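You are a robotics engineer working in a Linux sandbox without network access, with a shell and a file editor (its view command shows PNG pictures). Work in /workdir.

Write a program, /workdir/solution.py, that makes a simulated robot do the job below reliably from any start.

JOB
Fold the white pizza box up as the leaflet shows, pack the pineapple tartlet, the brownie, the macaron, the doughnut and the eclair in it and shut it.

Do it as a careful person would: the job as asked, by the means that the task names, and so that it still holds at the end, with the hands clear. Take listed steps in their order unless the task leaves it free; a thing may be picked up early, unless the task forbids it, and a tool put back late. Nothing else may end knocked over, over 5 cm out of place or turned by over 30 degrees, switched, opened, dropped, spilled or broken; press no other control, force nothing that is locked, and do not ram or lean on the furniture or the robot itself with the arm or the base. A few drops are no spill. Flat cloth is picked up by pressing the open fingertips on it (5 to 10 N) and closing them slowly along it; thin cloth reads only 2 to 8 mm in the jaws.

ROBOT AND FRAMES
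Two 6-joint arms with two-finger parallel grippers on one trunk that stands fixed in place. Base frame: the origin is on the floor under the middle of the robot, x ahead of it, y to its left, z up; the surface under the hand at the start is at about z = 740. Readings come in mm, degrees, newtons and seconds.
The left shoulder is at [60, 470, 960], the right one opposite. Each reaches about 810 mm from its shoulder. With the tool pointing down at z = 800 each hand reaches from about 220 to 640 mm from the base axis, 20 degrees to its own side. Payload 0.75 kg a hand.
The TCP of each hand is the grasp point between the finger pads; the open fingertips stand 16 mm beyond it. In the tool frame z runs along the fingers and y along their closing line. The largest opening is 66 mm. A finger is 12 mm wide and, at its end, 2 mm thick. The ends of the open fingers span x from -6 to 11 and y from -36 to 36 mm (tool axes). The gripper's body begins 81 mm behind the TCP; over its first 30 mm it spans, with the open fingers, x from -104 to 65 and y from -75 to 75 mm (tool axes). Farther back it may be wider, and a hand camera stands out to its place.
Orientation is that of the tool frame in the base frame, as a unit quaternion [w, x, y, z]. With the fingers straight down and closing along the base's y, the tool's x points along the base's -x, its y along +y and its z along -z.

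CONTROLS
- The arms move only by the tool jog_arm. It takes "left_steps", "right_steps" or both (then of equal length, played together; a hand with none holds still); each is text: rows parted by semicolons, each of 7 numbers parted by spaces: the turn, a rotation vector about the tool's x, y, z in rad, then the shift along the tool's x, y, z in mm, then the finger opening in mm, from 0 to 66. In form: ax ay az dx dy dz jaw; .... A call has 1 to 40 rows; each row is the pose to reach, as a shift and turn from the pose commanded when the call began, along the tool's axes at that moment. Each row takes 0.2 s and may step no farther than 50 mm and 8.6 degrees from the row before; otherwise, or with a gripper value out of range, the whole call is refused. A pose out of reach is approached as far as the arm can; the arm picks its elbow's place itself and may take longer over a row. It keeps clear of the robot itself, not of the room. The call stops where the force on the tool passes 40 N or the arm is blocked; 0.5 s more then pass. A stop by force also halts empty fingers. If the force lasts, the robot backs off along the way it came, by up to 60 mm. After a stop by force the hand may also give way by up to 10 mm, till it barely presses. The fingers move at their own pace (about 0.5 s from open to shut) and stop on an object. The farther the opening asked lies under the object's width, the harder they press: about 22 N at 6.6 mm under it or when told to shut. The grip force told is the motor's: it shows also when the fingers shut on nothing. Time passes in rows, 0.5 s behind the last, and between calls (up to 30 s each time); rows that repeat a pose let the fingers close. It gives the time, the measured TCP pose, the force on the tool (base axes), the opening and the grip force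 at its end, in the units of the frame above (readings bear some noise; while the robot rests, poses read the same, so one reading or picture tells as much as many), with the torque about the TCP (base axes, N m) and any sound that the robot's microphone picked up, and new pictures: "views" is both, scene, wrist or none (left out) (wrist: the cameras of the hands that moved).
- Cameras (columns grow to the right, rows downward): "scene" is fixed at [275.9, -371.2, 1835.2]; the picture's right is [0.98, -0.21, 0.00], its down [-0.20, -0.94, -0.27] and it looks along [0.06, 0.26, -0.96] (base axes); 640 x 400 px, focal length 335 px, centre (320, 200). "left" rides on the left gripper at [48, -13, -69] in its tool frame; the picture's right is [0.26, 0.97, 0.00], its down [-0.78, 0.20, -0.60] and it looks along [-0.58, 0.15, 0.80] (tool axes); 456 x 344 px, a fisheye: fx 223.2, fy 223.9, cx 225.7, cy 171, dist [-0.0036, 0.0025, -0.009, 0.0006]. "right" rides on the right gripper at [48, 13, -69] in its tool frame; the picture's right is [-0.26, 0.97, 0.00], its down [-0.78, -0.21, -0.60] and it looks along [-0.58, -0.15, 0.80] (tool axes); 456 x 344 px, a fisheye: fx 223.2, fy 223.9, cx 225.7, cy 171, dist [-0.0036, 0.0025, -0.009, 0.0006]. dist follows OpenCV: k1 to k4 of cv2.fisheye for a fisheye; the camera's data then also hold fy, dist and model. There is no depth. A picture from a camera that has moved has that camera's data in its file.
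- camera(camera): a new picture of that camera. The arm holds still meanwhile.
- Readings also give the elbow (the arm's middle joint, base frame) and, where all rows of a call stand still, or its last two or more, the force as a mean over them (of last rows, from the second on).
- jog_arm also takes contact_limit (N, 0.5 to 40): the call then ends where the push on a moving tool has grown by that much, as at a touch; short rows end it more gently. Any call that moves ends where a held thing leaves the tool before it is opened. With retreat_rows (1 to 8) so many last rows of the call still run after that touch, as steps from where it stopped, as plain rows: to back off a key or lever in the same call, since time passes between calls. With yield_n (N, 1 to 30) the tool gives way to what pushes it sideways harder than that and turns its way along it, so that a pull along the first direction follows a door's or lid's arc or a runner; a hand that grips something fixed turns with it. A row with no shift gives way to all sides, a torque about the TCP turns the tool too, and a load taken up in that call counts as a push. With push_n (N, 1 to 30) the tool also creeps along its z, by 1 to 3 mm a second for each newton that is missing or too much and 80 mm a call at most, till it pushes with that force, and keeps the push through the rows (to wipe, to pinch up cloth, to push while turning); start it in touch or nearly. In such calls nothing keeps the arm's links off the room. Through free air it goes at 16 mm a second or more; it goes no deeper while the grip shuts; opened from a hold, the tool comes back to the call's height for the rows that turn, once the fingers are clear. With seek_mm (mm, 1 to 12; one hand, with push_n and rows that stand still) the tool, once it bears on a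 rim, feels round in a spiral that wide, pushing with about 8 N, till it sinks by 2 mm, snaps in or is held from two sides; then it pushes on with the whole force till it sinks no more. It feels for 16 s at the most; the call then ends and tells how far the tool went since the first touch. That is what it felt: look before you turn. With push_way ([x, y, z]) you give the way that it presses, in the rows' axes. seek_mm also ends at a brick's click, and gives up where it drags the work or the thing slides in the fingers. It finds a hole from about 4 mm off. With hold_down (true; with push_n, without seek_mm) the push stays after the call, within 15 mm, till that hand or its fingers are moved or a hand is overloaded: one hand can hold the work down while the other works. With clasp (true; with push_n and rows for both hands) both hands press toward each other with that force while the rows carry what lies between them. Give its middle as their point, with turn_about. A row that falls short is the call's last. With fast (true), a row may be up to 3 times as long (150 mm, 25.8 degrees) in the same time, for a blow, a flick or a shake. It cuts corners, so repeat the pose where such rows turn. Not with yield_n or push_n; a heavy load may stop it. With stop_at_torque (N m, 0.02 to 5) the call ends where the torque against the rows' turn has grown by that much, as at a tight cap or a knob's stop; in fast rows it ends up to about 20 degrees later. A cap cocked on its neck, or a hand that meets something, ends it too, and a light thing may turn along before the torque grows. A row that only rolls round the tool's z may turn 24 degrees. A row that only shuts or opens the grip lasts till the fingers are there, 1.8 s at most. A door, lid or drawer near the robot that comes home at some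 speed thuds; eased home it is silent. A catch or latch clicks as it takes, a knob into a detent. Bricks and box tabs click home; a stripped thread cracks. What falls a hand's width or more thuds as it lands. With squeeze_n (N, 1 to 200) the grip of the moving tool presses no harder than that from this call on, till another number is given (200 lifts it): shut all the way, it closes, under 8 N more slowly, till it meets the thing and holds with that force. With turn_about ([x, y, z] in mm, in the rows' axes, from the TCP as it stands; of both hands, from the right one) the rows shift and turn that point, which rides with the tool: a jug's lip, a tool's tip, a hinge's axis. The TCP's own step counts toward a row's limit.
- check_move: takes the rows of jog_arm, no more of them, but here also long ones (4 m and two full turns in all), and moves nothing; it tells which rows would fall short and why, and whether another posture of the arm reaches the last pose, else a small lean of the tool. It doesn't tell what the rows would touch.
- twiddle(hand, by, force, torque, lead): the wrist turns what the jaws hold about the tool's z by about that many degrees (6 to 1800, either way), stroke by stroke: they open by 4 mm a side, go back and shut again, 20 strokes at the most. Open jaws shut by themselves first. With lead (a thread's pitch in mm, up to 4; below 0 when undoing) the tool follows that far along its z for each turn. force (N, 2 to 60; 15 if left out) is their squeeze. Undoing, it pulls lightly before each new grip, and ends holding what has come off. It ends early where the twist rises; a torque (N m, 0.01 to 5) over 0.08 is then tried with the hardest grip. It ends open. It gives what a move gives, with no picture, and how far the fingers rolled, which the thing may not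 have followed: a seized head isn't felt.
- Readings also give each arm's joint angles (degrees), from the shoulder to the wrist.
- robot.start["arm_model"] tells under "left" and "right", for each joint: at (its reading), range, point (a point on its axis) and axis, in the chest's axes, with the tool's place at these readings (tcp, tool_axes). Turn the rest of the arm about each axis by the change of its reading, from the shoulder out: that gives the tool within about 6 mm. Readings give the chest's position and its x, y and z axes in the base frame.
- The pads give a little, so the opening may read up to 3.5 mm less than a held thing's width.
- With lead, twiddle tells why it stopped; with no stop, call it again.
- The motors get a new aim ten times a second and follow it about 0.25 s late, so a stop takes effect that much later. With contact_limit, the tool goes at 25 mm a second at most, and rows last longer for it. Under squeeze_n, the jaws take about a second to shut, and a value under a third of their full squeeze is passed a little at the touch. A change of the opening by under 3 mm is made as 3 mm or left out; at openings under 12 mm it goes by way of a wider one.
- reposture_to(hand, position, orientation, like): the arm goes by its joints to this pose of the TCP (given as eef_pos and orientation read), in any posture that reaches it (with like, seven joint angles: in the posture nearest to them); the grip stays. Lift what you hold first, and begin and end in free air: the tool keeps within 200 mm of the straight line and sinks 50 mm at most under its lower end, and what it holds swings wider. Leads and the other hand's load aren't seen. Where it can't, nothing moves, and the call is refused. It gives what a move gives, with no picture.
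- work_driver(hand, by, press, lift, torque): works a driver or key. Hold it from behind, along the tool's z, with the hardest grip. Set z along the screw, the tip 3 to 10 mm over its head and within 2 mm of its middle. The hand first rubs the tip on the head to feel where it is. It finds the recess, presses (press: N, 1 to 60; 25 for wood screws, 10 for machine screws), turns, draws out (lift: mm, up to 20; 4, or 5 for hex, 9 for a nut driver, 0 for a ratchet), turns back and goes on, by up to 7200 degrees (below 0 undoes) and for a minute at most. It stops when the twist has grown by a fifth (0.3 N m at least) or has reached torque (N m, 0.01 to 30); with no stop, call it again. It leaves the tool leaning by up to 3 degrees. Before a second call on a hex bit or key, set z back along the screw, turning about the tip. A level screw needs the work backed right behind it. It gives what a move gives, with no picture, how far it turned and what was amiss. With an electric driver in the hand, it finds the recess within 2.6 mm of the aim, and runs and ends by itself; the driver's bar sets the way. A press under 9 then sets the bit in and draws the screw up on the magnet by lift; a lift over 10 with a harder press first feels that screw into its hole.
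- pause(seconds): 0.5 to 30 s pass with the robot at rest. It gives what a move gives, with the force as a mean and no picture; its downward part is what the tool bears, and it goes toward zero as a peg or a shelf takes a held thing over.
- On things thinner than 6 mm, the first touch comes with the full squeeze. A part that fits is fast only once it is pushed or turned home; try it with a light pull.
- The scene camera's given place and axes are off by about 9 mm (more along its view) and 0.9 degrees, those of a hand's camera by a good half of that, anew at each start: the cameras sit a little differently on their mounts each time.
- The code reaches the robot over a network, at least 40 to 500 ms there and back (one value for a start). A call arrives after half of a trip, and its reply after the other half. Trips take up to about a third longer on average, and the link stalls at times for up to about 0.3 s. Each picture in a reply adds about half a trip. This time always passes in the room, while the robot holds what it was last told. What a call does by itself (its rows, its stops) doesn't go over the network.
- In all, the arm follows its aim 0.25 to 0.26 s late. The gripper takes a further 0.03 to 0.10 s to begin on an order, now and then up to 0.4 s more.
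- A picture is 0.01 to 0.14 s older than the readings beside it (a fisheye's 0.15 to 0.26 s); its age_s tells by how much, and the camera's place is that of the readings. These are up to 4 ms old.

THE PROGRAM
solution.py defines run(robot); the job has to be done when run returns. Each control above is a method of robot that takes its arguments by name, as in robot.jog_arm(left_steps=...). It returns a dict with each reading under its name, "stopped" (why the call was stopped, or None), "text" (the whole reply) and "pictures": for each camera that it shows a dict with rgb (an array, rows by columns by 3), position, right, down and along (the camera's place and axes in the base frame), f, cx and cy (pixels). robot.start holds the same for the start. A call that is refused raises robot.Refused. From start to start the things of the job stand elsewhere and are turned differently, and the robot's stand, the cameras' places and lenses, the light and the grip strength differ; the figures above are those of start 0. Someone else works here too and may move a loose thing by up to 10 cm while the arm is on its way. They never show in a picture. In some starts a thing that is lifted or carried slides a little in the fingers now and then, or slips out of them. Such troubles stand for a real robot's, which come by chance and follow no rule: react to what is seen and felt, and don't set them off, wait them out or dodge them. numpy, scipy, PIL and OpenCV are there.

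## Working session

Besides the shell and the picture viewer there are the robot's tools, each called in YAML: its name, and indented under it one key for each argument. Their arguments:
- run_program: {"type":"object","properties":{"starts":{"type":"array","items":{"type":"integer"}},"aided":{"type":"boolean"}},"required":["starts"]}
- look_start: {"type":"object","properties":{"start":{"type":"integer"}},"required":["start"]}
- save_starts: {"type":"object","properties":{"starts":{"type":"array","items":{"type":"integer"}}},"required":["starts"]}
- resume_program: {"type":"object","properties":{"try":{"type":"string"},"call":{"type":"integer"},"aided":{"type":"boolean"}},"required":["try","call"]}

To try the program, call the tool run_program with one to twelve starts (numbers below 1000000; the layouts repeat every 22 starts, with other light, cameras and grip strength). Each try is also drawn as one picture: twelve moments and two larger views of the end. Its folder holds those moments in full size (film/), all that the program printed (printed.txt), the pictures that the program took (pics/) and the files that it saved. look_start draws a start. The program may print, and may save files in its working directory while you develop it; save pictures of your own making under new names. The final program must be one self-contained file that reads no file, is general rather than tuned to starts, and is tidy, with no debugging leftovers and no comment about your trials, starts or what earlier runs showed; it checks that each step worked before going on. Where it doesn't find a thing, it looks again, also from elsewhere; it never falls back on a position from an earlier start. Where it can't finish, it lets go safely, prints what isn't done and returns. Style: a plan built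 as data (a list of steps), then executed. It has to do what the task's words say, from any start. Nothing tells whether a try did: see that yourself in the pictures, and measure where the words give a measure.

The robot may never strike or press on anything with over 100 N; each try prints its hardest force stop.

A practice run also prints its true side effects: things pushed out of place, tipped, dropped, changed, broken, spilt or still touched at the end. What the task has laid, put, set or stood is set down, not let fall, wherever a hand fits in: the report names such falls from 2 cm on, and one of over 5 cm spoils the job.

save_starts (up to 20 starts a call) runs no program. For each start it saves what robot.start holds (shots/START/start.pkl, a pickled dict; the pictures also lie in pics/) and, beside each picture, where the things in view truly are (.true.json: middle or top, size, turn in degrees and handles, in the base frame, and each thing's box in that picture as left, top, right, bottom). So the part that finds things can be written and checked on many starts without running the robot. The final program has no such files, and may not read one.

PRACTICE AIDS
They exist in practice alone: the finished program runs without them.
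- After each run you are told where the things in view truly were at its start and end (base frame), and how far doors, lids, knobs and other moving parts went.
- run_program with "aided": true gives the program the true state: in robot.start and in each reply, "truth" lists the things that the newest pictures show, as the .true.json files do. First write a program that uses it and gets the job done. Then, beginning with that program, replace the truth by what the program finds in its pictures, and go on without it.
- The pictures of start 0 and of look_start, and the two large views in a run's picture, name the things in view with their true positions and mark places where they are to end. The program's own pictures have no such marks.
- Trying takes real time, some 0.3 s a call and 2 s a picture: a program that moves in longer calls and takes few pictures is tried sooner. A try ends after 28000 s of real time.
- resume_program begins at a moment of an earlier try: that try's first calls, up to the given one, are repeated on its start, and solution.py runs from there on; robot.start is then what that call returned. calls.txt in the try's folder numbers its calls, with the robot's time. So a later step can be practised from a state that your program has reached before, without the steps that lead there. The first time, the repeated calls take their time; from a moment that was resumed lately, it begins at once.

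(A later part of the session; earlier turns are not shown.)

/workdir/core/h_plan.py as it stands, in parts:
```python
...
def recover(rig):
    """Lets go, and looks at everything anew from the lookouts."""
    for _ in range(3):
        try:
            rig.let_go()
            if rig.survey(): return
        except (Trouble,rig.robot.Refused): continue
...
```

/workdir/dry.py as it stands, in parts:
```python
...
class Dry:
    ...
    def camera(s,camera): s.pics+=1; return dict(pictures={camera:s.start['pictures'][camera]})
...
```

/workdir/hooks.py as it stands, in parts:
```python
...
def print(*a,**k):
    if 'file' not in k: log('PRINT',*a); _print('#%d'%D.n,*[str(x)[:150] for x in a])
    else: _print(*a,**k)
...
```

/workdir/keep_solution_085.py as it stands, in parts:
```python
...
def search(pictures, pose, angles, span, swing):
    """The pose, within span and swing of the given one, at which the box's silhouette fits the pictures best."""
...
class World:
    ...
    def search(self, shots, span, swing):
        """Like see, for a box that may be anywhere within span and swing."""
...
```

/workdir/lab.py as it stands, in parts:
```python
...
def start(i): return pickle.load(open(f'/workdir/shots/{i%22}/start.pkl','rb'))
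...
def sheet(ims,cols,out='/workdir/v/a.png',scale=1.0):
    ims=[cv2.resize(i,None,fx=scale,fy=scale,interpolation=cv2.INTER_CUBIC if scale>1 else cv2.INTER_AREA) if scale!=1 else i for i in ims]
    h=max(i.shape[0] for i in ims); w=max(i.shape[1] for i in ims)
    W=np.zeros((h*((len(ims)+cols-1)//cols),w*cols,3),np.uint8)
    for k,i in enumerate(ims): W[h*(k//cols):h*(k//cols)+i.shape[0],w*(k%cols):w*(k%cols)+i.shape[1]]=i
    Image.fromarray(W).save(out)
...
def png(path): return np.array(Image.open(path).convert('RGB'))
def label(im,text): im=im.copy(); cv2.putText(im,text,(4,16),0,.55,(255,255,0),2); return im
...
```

View /workdir/v/a.png

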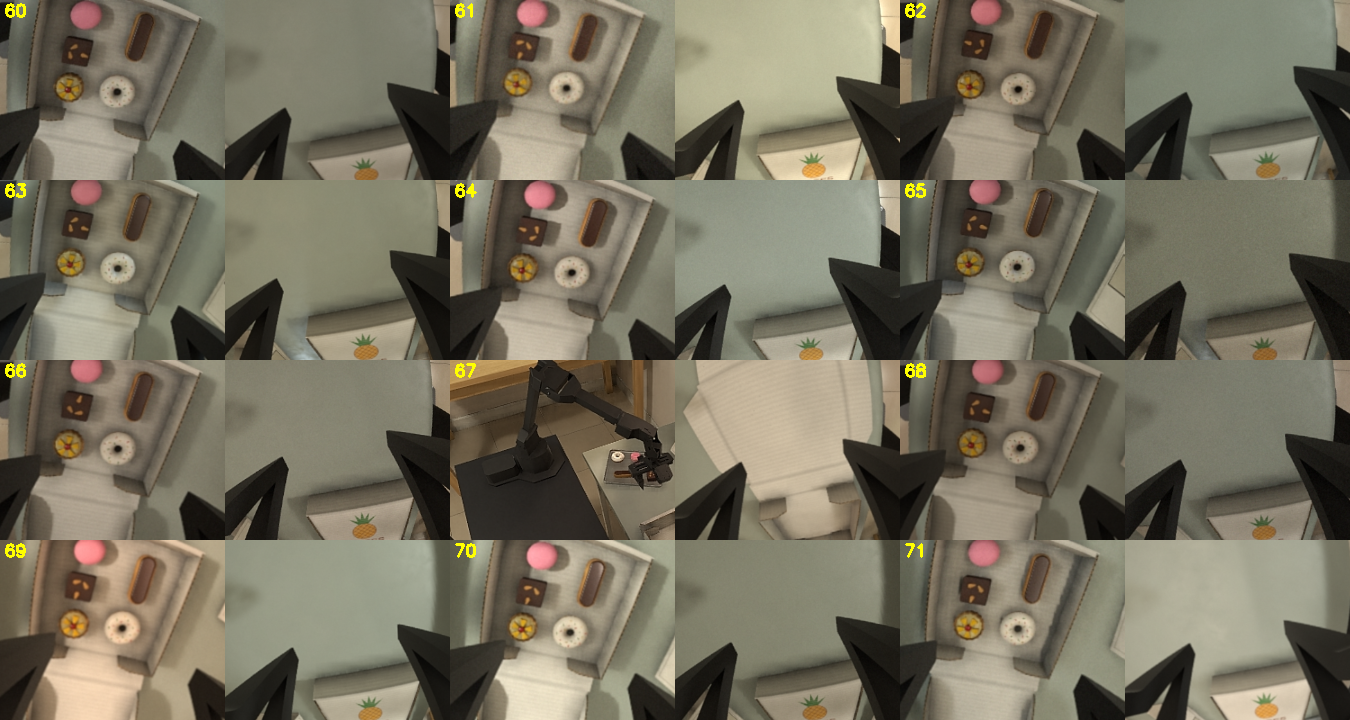

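```bash
cd /workdir && sed -n '/^def raise_front/,/^def fold_back/p' core/f_folding.py; grep -n "left: camera\|camera" runs/085_start67/calls.txt | head -0; awk 'NR>=105 && NR<=175' runs/085_start67/calls.txt | cut -c1-70 | paste - - - | tr -s ' \t' ' ' | cut -c1-200 | head -26
```

```text
def raise_front(rig):
    """Lifts the edge of the inner wall, gets a finger under it and takes the whole front up by it."""
    def under(angle,curl=1.,**more):
        angles=dict(front=angle,top=min(9,.6*angle)*curl,inner=lifted+min(22-lifted,angle)*curl)
        spot=(0,INNER_END-np.interp(angle,[0,8,28],[2.6,4.6,22]))
        return touching(rig,arm,'inner',angles,spot,aimed(-90,35,-90),34,1,**more)
    arm,world,lifted=rig.left,rig.world,5.5; bring_to(rig,FOLDING_PLACE); rig.hold(BASE_BY_RIGHT); INNER_WALL.approach(rig)
    if not any(INNER_WALL.stroke(rig) for _ in range(4)): raise Trouble('the edge of the inner wall slips away')
    world.expect(2,inner=lifted,top=1); rig.look('left')
    arm.go(*arm.route(under(0,off=3).back(22)),under(0,off=3,force=-1.5*UP,speed=40)); world.expect(20,front=30)
    arm.go(*[under(angle,push=1,speed=60) for angle in np.linspace(0,88,17)])
    arm.go(under(75,.7),under(60,.4,off=2),under(45,0,off=5),under(42,0,off=5).back(40,rest=2))
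    world.expect(5,front=42); world.expect(3,top=2,inner=8); rig.look('left',otherwise=[dict(front=0)])
def roll_front(rig):
    """Stands the front wall up between the fingers and rolls the inner wall over the ears."""
    def astride(front,roll,off,push=0.,**more):
        angles=dict(front=front,top=roll/2,inner=roll/2); height=np.interp(roll,[60,90,135],[35,30,25])
        span=on_panel(rig,'inner',(0,199,-CARD/2),**angles)-on_panel(rig,'front',(0,HALF_DEPTH+height,-CARD/2-off),**angles)
        R=ry(-np.interp(roll,[90,150],[0,12]))@aimed(-90,np.clip(bearing([-span[1],span[2]]),6,50),-90)
        return touching(rig,arm,'inner',angles,(0,199),R,min(52,length(span)-2),-1,push=push,**{'speed':40,**more})
    arm,world=rig.left,rig.world; front,roll=world.angles['front'],world.angles['top']+world.angles['inner']
    path=[(55,20,8),(70,28,8),(85,36,8),(88,60,5,1),(88,80,4,2),(88,100,3,4),(89,120,2,6),(89,140,1,6)]
    ready=astride(front,roll,10); world.expect(15,front=60,top=25,inner=25)
    arm.go(*arm.route(ready.plus(rig.axes@[0,45,30])),ready.plus(rig.axes@[0,25,0]),ready.but(speed=60))
    arm.go(*[astride(max(front,a),max(roll,b),*rest) for a,b,*rest in path])
TUCKED,SPRUNG_OUT=dict(front=90,top=87,inner=92),dict(front=51,top=55,inner=55)
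def tuck_front(rig):
    """Rolls the inner wall down and rocks it in a pinch: up to ease its tabs over the base, down to push them home."""
    def outer(v,z,jaw,tilt,**more): return rig.way((0,v,z),ry(-12)@aimed(-90,tilt,-90),jaw,1,**more)
    arm,world=rig.left,rig.world; bring_to(rig,FOLDING_PLACE); rig.hold(BASE_BY_RIGHT)
    if world.angles['top']+world.angles['inner']<140: roll_front(rig)
    else: arm.go(*arm.route(outer(114,60,44,3)))
    world.expect(4,**SPRUNG_OUT); world.otherwise=[TUCKED,dict(front=55,top=35,inner=35)]
    arm.go(outer(111,23,40,3,speed=40),outer(111,12,44,4,force=-2*UP,speed=40,rest=1))
    arm.go(*[outer(109,12,jaw,tilt,force=-2*UP,rest=1) for jaw,tilt in ((32,4),(22,0),(17,-5))])
    for _ in range(8):
        if rig.clicks<2: arm.go(*[outer(108.5,12,10,tilt,pinch=SHUT,rest=2) for tilt in (-6,7,-6)],outer(110,12,20,-6,rest=1))
    clear=outer(118,17,30,0); arm.go(clear,clear.up(55))
    if rig.clicks>=2:
        world.expect(2,**TUCKED); world.otherwise=[]; seat=rig.way((0,101.5,RIM),aimed(-90,10,-90))
        arm.go(seat.up(15),seat.but(speed=40),seat.but(force=-14*UP,rest=1),seat,seat.up(20))
    rig.park(arm); rig.look(*HANDS)
    if rig.clicks<2: raise Trouble('the tabs have not clicked home')
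    world.expect(1,**{name:91 for name in HINGES if name.startswith(('side','frontEar'))})
'## The lid'
MIDDLE_BY_LEFT=Hold('left',(0,35,CARD+1),aimed(-90,15,-90),18)
RIM_BY_LEFT=Hold('left',(0,103,RIM),aimed(-90,22,-90),15)
LIP=Flap('lip','right',(0,LID_END),-90,43.7,-90)
def fold_back(rig):
105 234.8 s camera 106 242.9 s jog_arm 107 245.3 s jog_arm
108 245.5 s camera 109 248.1 s jog_arm 110 253.0 s jog_arm
111 257.1 s jog_arm 112 257.3 s camera 113 257.5 s camera
114 262.1 s jog_arm 115 265.2 s jog_arm 116 265.4 s camera
117 273.4 s jog_arm 118 275.9 s jog_arm 119 276.0 s camera
120 278.3 s jog_arm 121 281.2 s jog_arm 122 281.3 s camera
123 285.0 s jog_arm 124 285.3 s camera 125 293.1 s jog_arm
126 295.6 s jog_arm 127 295.8 s camera 128 298.5 s jog_arm
129 301.5 s jog_arm 130 301.6 s camera 131 306.6 s jog_arm
132 306.8 s camera 133 310.2 s jog_arm 134 312.0 s jog_arm
135 314.1 s jog_arm 136 317.7 s jog_arm 137 321.6 s jog_arm
138 321.8 s camera 139 325.7 s jog_arm 140 330.7 s jog_arm
141 333.2 s jog_arm 142 333.4 s camera 143 337.2 s jog_arm
144 342.6 s jog_arm 145 344.9 s jog_arm 146 346.9 s jog_arm
147 347.9 s jog_arm 148 351.2 s jog_arm 149 354.5 s jog_arm
150 357.9 s jog_arm 151 361.1 s jog_arm 152 364.4 s jog_arm
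153 367.7 s jog_arm 154 371.0 s jog_arm 155 374.3 s jog_arm
156 375.9 s jog_arm 157 379.7 s jog_arm 158 380.6 s reposture_to
159 381.7 s jog_arm 160 381.9 s camera 161 382.1 s camera
162 384.3 s jog_arm 163 387.0 s jog_arm 164 388.9 s jog_arm
165 390.5 s jog_arm 166 394.6 s jog_arm 167 395.5 s reposture_to
168 396.6 s jog_arm 169 396.7 s camera 170 396.9 s camera
171 397.2 s camera 172 401.5 s jog_arm 173 401.7 s camera
174 401.9 s camera 175 406.6 s jog_arm 
```

```bash
cd /workdir && ls runs/085_start67/pics/*.png | sed 's/.*\///' | sed -n '44,62p' | tr '\n' ' '; ls runs/085_start67/film | tr '\n' ' '; grep -c camera runs/085_start67/calls.txt; awk '/camera/{n++; if($1>=125&&$1<=180) printf "%s:%d ",$1,n}' runs/085_start67/calls.txt; python build.py dev stop="fold up the back wall" fails=2
```

```text
142_right.png 145_left.png 149_left.png 152_left.png 154_left.png 158_left.png 161_left.png 163_left.png 170_left.png 175_left.png 195_left.png 196_right.png 205_left.png 206_right.png 207_scene.png 209_left.png 210_right.png 231_left.png 232_right.png 00_0s.png 01_31s.png 02_73s.png 03_122s.png 04_180s.png 05_257s.png 06_397s.png 07_525s.png 08_650s.png 09_742s.png 10_839s.png 11_875s.png 99
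127:46 130:47 132:48 138:49 142:50 160:51 161:52 169:53 170:54 171:55 173:56 174:57 2072 lines; long: []
```

run_program:
  starts: [67]
  aided: true

```text
start 67: the program ran to its end; ended at 364 s after 153 calls; force stops 0; side effects: sweets box is still touched; picture: runs/086_start67/film.png
truly, at the start (base frame, mm): white pizza box middle [431.0, -83.0, 741.0], turned 163.0 degrees; pineapple tartlet middle [525.0, 353.0, 756.0], turned 58.0 degrees; white pizza box inside top [431.0, -84.0, 743.0], turned 163.0 degrees; brownie middle [471.0, 267.0, 755.0], turned 70.0 degrees; macaron middle [459.0, 401.0, 756.0], turned 58.0 degrees; doughnut middle [388.0, 436.0, 754.0], turned 58.0 degrees; eclair middle [367.0, 333.0, 755.0], turned 66.0 degrees; white pizza box right side middle [310.0, -46.0, 741.0], turned to 0.0 degrees (shut 90.0, open 0.0); white pizza box right front ear middle [348.0, 80.0, 741.0], turned to -0.0 degrees (shut 90.0, open 0.0); white pizza box front wall middle [469.0, 44.0, 741.0], turned to -0.0 degrees (shut 90.0, open 0.0); white pizza box wall top middle [477.0, 72.0, 741.0], turned to -0.0 degrees (shut 90.0, open 0.0); white pizza box right back ear middle [272.0, -173.0, 741.0], turned to 0.0 degrees (shut 90.0, open 0.0); white pizza box inner wall middle [486.0, 99.0, 741.0], turned to 0.0 degrees (shut 90.0, open 0.0); baking tray middle [432.0, 352.0, 746.0], turned 58.0 degrees; white pizza box back wall middle [394.0, -210.0, 741.0], turned to -0.0 degrees (shut 90.0, open 0.0); white pizza box left side middle [553.0, -119.0, 741.0], turned to 0.0 degrees (shut 90.0, open 0.0)
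truly, at the end (base frame, mm): white pizza box middle [410.0, -93.0, 741.0], turned 179.0 degrees; pineapple tartlet middle [525.0, 353.0, 756.0], turned 58.0 degrees; white pizza box inside top [410.0, -95.0, 743.0], turned 179.0 degrees; brownie middle [471.0, 267.0, 755.0], turned 70.0 degrees; macaron middle [459.0, 401.0, 756.0], turned 58.0 degrees; doughnut middle [388.0, 436.0, 754.0], turned 58.0 degrees; eclair middle [367.0, 333.0, 755.0], turned 66.0 degrees; white pizza box back wall middle [408.0, -225.0, 741.0], turned to 0.1 degrees (shut 90.0, open 0.0); white pizza box left back ear middle [481.0, -198.0, 766.0], turned to 89.9 degrees (shut 90.0, open 0.0); white pizza box right back ear middle [336.0, -195.0, 766.0], turned to 90.6 degrees (shut 90.0, open 0.0); white pizza box left side middle [511.0, -95.0, 767.0], turned to 91.3 degrees (shut 90.0, open 0.0); white pizza box right side middle [309.0, -91.0, 767.0], turned to 91.3 degrees (shut 90.0, open 0.0); white pizza box inner wall middle [412.0, 7.0, 769.0], turned to 99.3 degrees (shut 90.0, open 0.0); white pizza box wall top middle [412.0, 10.0, 793.0], turned to 79.8 degrees (shut 90.0, open 0.0); white pizza box front wall middle [412.0, 14.0, 767.0], turned to 89.6 degrees (shut 90.0, open 0.0); white pizza box lid middle [405.0, -352.0, 742.0], turned to -0.1 degrees (shut 90.0, open 0.0)
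truly, parts that move: white pizza box right side turns from 90 (shut) to 0 (open) degrees: 0 at the start, 0 to 159.6 on the way, 91.3 at the end; white pizza box right front ear turns from 90 (shut) to 0 (open) degrees: -0 at the start, -73.6 to 172 on the way, 89.6 at the end; white pizza box front wall turns from 90 (shut) to 0 (open) degrees: -0 at the start, -0.2 to 90.5 on the way, 89.6 at the end; white pizza box wall top turns from 90 (shut) to 0 (open) degrees: -0 at the start, -0 to 98 on the way, 79.8 at the end; white pizza box right back ear turns from 90 (shut) to 0 (open) degrees: 0 at the start, -73.5 to 169.9 on the way, 90.6 at the end; white pizza box inner wall turns from 90 (shut) to 0 (open) degrees: 0 at the start, 0 to 99.5 on the way, 99.3 at the end; white pizza box back wall turns from 90 (shut) to 0 (open) degrees: -0 at the start, -0 to 0.1 on the way, 0.1 at the end; white pizza box left side turns from 90 (shut) to 0 (open) degrees: 0 at the start, 0 to 159 on the way, 91.3 at the end
end t363 cpu10 11 steps
```

```bash
cd /workdir && python build.py >/dev/null; sed -n '/STEP straighten the far/,$p' runs/086_start67/log.txt | cut -c1-135 | head -24; cat > /tmp/v48.py <<'E'
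import sys; sys.path.insert(0,'/workdir')
from lab import *
sheet([label(png(f'/workdir/runs/085_start67/pics/{n}.png'),n) for n in sys.argv[1:]],3)
E
python /tmp/v48.py 158_left 161_left 175_left 195_left 196_right 209_left
```

```text
== STEP straighten the far side wall at call 128
#129 t300 lean_wall:1385 |l 108,51,78 off 0,1,1 w40/40 F -20,17,2
#130 t303 lean_wall:1386 |l 98,50,85 off -3,0,1 w40/40 F -19,17,2 sideF=92
  see 131 l 38 0.72 m23 [410.7 -88.3  -1. ] err [-0.3  3.7  0. ] 0.0s
== STEP fold up the front wall at call 131
#132 t308 approach:1249 |l 18,159,28 off -4,2,0 w64/66 F -2,2,4
  see 133 l 21 0.82 m18 [409.7 -88.4  -0.6] err [-1.3  3.6  0.4] 0.0s
#134 t312 stroke:1271 |l 19,159,3 off -3,3,0 w62/62 F -4,4,23 P411,-93,-1
#135 t314 stroke:1273 |l 20,160,3 off -2,4,0 w55/57 F -6,11,24 P411,-92,-1
#136 t316 stroke:1278 |l 20,159,3 off -2,4,0 w52/54 F -9,19,21 P411,-93,-1 top=2 inner=4
#137 t320 stroke:1279 |l 20,158,3 off -2,2,-1 w51/51 F -10,23,20 top=12 inner=23
#138 t323 stroke:1284 |l 21,157,28 off -1,1,0 w66/66 F 10,-13,-6 top=0 inner=5
  see 139 l 21 0.82 m18 [409.3 -88.7  -0.7] err [-1.7  4.3  0.3] 0.0s
#140 t328 raise_front:1442 |l 0,211,0 off 0,0,3 w34/34 F -12,11,11
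#141 t332 raise_front:1444 |l -1,98,83 off -1,2,0 w34/34 F -9,13,2 front=90 top=6 inner=13
#142 t335 raise_front:1445 |l 0,198,87 off 0,1,0 w34/34 F 9,-8,-6 front=43 top=1 inner=8
  see 143 l 72 0.80 m51 [410.4 -88.6  -0.6] err [-0.6  4.4  0.4] 0.1s
== STEP roll the inner wall over until its tabs click at call 143
#144 t339 roll_front:1469 |l -1,175,65 off -1,1,1 w52/52 F -7,6,6
#145 t345 roll_front:1470 |l 2,78,33 off 2,2,3 w30/30 F -8,10,9 front=88 top=98 inner=37 frontEarN=90
#146 t348 tuck_front:1491 |l 0,110,13 off 0,-1,1 w46/44 F -1,0,4 P410,-93,-1 frontEarF=90
#147 t350 tuck_front:1492 |l 0,107,16 off 0,-2,4 w23/17 F -8,15,4 P411,-93,-1 inner=63
#148 t353 tuck_front:1495 |l -2,109,13 off -2,-1,1 w20/20 F -10,18,3 P410,-93,-1 top=80 inner=100 heard: click, click
#149 t354 tuck_front:1498 |l 0,118,73 off 0,0,1 w30/30 F 0,-1,-7
```

View /workdir/v/a.png

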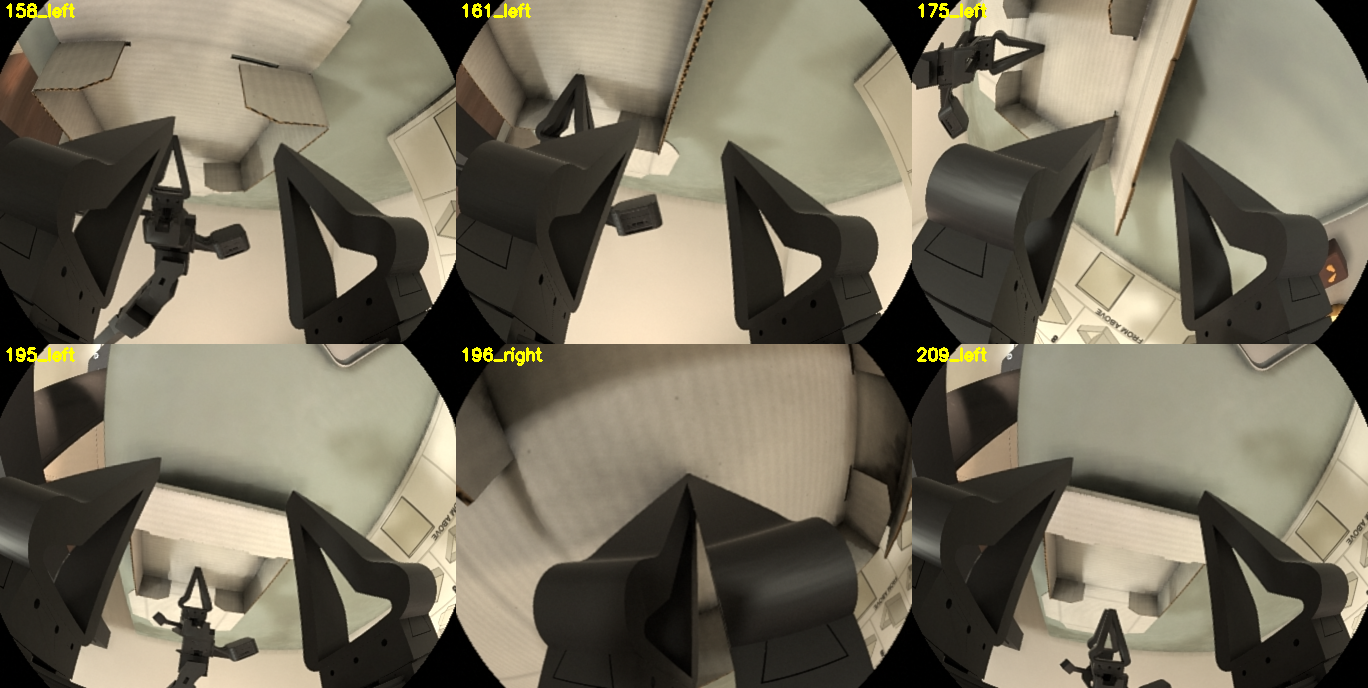

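```bash
cd /workdir
cat > solution.py <<'E'
def run(robot):
    T=robot.start.get('truth') or []
    if isinstance(T,dict): T=T['things']
    print({t['name'][16:]:t.get('now') for t in T if 'now' in t},[(t['centre'],t['yaw']) for t in T if t['name']=='white pizza box'])
    print(robot.start['stopped'],[robot.start[k] for k in ('left_eef_pos','left_width','left_ft_force')])
    robot.camera(camera='left'); robot.camera(camera='right')
E
grep -n "INNER_WALL *=" core/*.py; sed -n '/^PANELS/,/^def frames/p' core/b_box.py | cut -c1-200 | head -30; grep -n "def sprung" -A3 core/*.py
```

```text
core/f_folding.py:174:INNER_WALL=Flap('inner','left',(22,INNER_CREASE),90,48.7,90,-14,30)
PANELS=blank()
NAMES=list(PANELS)
HINGES=NAMES[1:]
def borders(outline):
    """The edges of a convex outline as start, end and outward direction."""
    ends=np.roll(outline,-1,0); out=unit(np.cross(ends-outline,UP))
    return outline,ends,out*np.sign(((outline-outline.mean(0))*out).sum(1))[:,None]
BORDERS={name:borders(panel.outline) for name,panel in PANELS.items()}
def outside(name,points):
    """How far points, in the blank's coordinates, lie outside a panel's outline."""
    starts,_,out=BORDERS[name]
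    return (points@out.T-(starts*out).sum(1)).max(-1)
def frames(pose,angles):
core/b_box.py:52:def sprung(angle):
core/b_box.py-53-    """Where a crease comes to rest after it was bent this far."""
core/b_box.py-54-    return max(0.,.6*angle-8.5)
core/b_box.py-55-'## Solid shapes'
```

resume_program:
  try: "085_start67"
  call: 144
  aided: true

```text
start 67: the program ran to its end; ended at 343 s after 2 calls; force stops 0; side effects: sweets box is still touched; sweets box inner is still touched; picture: runs/087_start67/film.png
truly, at the start (base frame, mm): white pizza box middle [431.0, -83.0, 741.0], turned 163.0 degrees; pineapple tartlet middle [525.0, 353.0, 756.0], turned 58.0 degrees; white pizza box inside top [431.0, -84.0, 743.0], turned 163.0 degrees; brownie middle [471.0, 267.0, 755.0], turned 70.0 degrees; macaron middle [459.0, 401.0, 756.0], turned 58.0 degrees; doughnut middle [388.0, 436.0, 754.0], turned 58.0 degrees; eclair middle [367.0, 333.0, 755.0], turned 66.0 degrees; white pizza box right side middle [310.0, -46.0, 741.0], turned to 0.0 degrees (shut 90.0, open 0.0); white pizza box right front ear middle [348.0, 80.0, 741.0], turned to -0.0 degrees (shut 90.0, open 0.0); white pizza box front wall middle [469.0, 44.0, 741.0], turned to -0.0 degrees (shut 90.0, open 0.0); white pizza box wall top middle [477.0, 72.0, 741.0], turned to -0.0 degrees (shut 90.0, open 0.0); white pizza box right back ear middle [272.0, -173.0, 741.0], turned to 0.0 degrees (shut 90.0, open 0.0); white pizza box inner wall middle [486.0, 99.0, 741.0], turned to 0.0 degrees (shut 90.0, open 0.0); baking tray middle [432.0, 352.0, 746.0], turned 58.0 degrees; white pizza box back wall middle [394.0, -210.0, 741.0], turned to -0.0 degrees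 (shut 90.0, open 0.0); white pizza box left side middle [553.0, -119.0, 741.0], turned to 0.0 degrees (shut 90.0, open 0.0)
truly, at the end (base frame, mm): white pizza box middle [413.0, -92.0, 741.0], turned 180.0 degrees; pineapple tartlet middle [525.0, 353.0, 756.0], turned 58.0 degrees; white pizza box inside top [413.0, -94.0, 743.0], turned 180.0 degrees; brownie middle [471.0, 267.0, 755.0], turned 70.0 degrees; macaron middle [459.0, 401.0, 756.0], turned 58.0 degrees; eclair middle [367.0, 333.0, 755.0], turned 66.0 degrees; white pizza box wall top middle [413.0, 15.0, 794.0], turned to 72.9 degrees (shut 90.0, open 0.0); white pizza box inner wall middle [413.0, -5.0, 776.0], turned to 68.9 degrees (shut 90.0, open 0.0); white pizza box front wall middle [413.0, 16.0, 767.0], turned to 86.2 degrees (shut 90.0, open 0.0); white pizza box back wall middle [412.0, -224.0, 741.0], turned to 0.1 degrees (shut 90.0, open 0.0); white pizza box left back ear middle [484.0, -195.0, 766.0], turned to 90.5 degrees (shut 90.0, open 0.0); white pizza box right back ear middle [340.0, -195.0, 766.0], turned to 90.2 degrees (shut 90.0, open 0.0); white pizza box left side middle [513.0, -93.0, 767.0], turned to 91.6 degrees (shut 90.0, open 0.0); white pizza box right side middle [312.0, -91.0, 767.0], turned to 91.6 degrees (shut 90.0, open 0.0); white pizza box lid middle [411.0, -351.0, 742.0], turned to -0.1 degrees (shut 90.0, open 0.0); white pizza box left lid wing middle [528.0, -355.0, 742.0], turned to 0.1 degrees (shut 90.0, open 0.0)
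truly, parts that move: white pizza box right side turns from 90 (shut) to 0 (open) degrees: 0 at the start, 0 to 159.5 on the way, 91.6 at the end; white pizza box right front ear turns from 90 (shut) to 0 (open) degrees: -0 at the start, -73.3 to 171.3 on the way, 91.5 at the end; white pizza box front wall turns from 90 (shut) to 0 (open) degrees: -0 at the start, -0.2 to 90.5 on the way, 86.2 at the end; white pizza box wall top turns from 90 (shut) to 0 (open) degrees: -0 at the start, -0 to 72.9 on the way, 72.9 at the end; white pizza box right back ear turns from 90 (shut) to 0 (open) degrees: 0 at the start, -73.2 to 168.6 on the way, 90.2 at the end; white pizza box inner wall turns from 90 (shut) to 0 (open) degrees: 0 at the start, 0 to 69.4 on the way, 68.9 at the end; white pizza box back wall turns from 90 (shut) to 0 (open) degrees: -0 at the start, -0 to 0.2 on the way, 0.1 at the end; white pizza box left side turns from 90 (shut) to 0 (open) degrees: 0 at the start, 0 to 159.7 on the way, 91.6 at the end
{'wall top': 71.3, 'inner wall': 69.1, 'front wall': 89.6, 'left front ear': 90.1, 'right front ear': 91.5, 'back wall': 0.1, 'left back ear': 90.5, 'right back ear': 90.2, 'left side': 91.6} [([413.0, -92.0, 741.0], 180.0)]
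None [[414.1, -0.4, 787.5], 30.3, [-8.3, 9.6, 6.3]]
```

```bash
cd /workdir && cp keep_solution_085.py solution.py
cat > /tmp/f1.py <<'E'
import re,glob,sys
rows=[]
for f in sorted(f for r in sys.argv[1:] for f in glob.glob(f'/workdir/runs/{r}_start*/log.txt')):
    S=dict(top=0,inner=0,front=0); o={}; on=False; n=0; err=''
    for l in open(f):
        if l.startswith('== STEP'): on='front wall' in l or 'inner wall' in l
        if not on: continue
        if l.startswith('  see') and 'roll' not in o: err=(re.search(r'err \[(.*?)\]',l) or [0,'0 0'])[1].split()[1]
        if not l.startswith('#'): continue
        for k,v in re.findall(r' (top|inner|front)=(-?\d+)',l): S[k]=int(v)
        w=l.split()[2].split(':')[0]; cur=(S['top'],S['inner'])
        if w=='stroke': o['stroke']=max(o.get('stroke',(0,0)),cur,key=sum)
        if w=='raise_front' and S['front']>80: o['raised']=cur
        if w=='roll_front' and 'tuck' not in o: o['roll']=cur
        if w=='tuck_front':
            o['tuck']=1; n+='click' not in o
            if 'click' in l: o['click']=n
    rows.append((o.get('roll',(0,0)),f.split('runs/')[1][:-8].replace('_start','_'),o.get('stroke'),o.get('raised'),err,o.get('click')))
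rows.sort(); print(len(rows))
for r in rows[:14]+rows[-3:]: print(*r)
print(sorted(r[2][1]-r[2][0] for r in rows if r[2]))
E
python /tmp/f1.py 062 066 078 083 084 086
```

```text
53
(92, 42) 066_0 (13, 20) (7, 11) 3.8 7
(92, 44) 078_33 (15, 21) (7, 11) -2.3 3
(92, 45) 078_34 (13, 23) (6, 12) -1.4 3
(92, 46) 078_40 (20, 16) (11, 7) -1.2 4
(92, 49) 066_20 (13, 21) (7, 11) 1.3 3
(94, 42) 084_55 (11, 25) (6, 14) -2.5 5
(95, 45) 084_58 (21, 15) (13, 5) -0.5 3
(97, 36) 066_15 (18, 16) (10, 7) 0.2 4
(97, 39) 062_7 (12, 22) (6, 11) 0.1 4
(97, 39) 078_25 (12, 23) (6, 12) 0.3 3
(97, 39) 083_25 (13, 22) (6, 12) 1. 3
(97, 40) 078_36 (16, 19) (9, 10) 1.7 4
(97, 40) 083_26 (12, 23) (6, 12) 0.7 3
(97, 41) 078_39 (12, 23) (6, 13) 0.3 4
(98, 43) 083_58 (13, 22) (6, 12) -0.1 3
(98, 43) 084_26 (12, 23) (6, 12) 0.5 3
(98, 45) 062_4 (12, 22) (6, 12) 1.7 3
[-7, -6, -5, -4, -3, -2, 1, 1, 2, 3, 5, 6, 6, 6, 7, 8, 8, 8, 9, 9, 9, 9, 9, 9, 9, 9, 9, 10, 10, 10, 10, 10, 10, 10, 10, 10, 10, 10, 11, 11, 11, 11, 11, 11, 11, 11, 11, 13, 13, 14, 14, 14, 15]
```

```bash
cd /workdir && cmp solution.py keep_solution_085.py && echo same && wc solution.py && ls core
```

```text
same
 2072 11935 98704 solution.py
a_geometry.py
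b_box.py
c_vision.py
d_world.py
e_motion.py
f_folding.py
g_packing.py
h_plan.py
```

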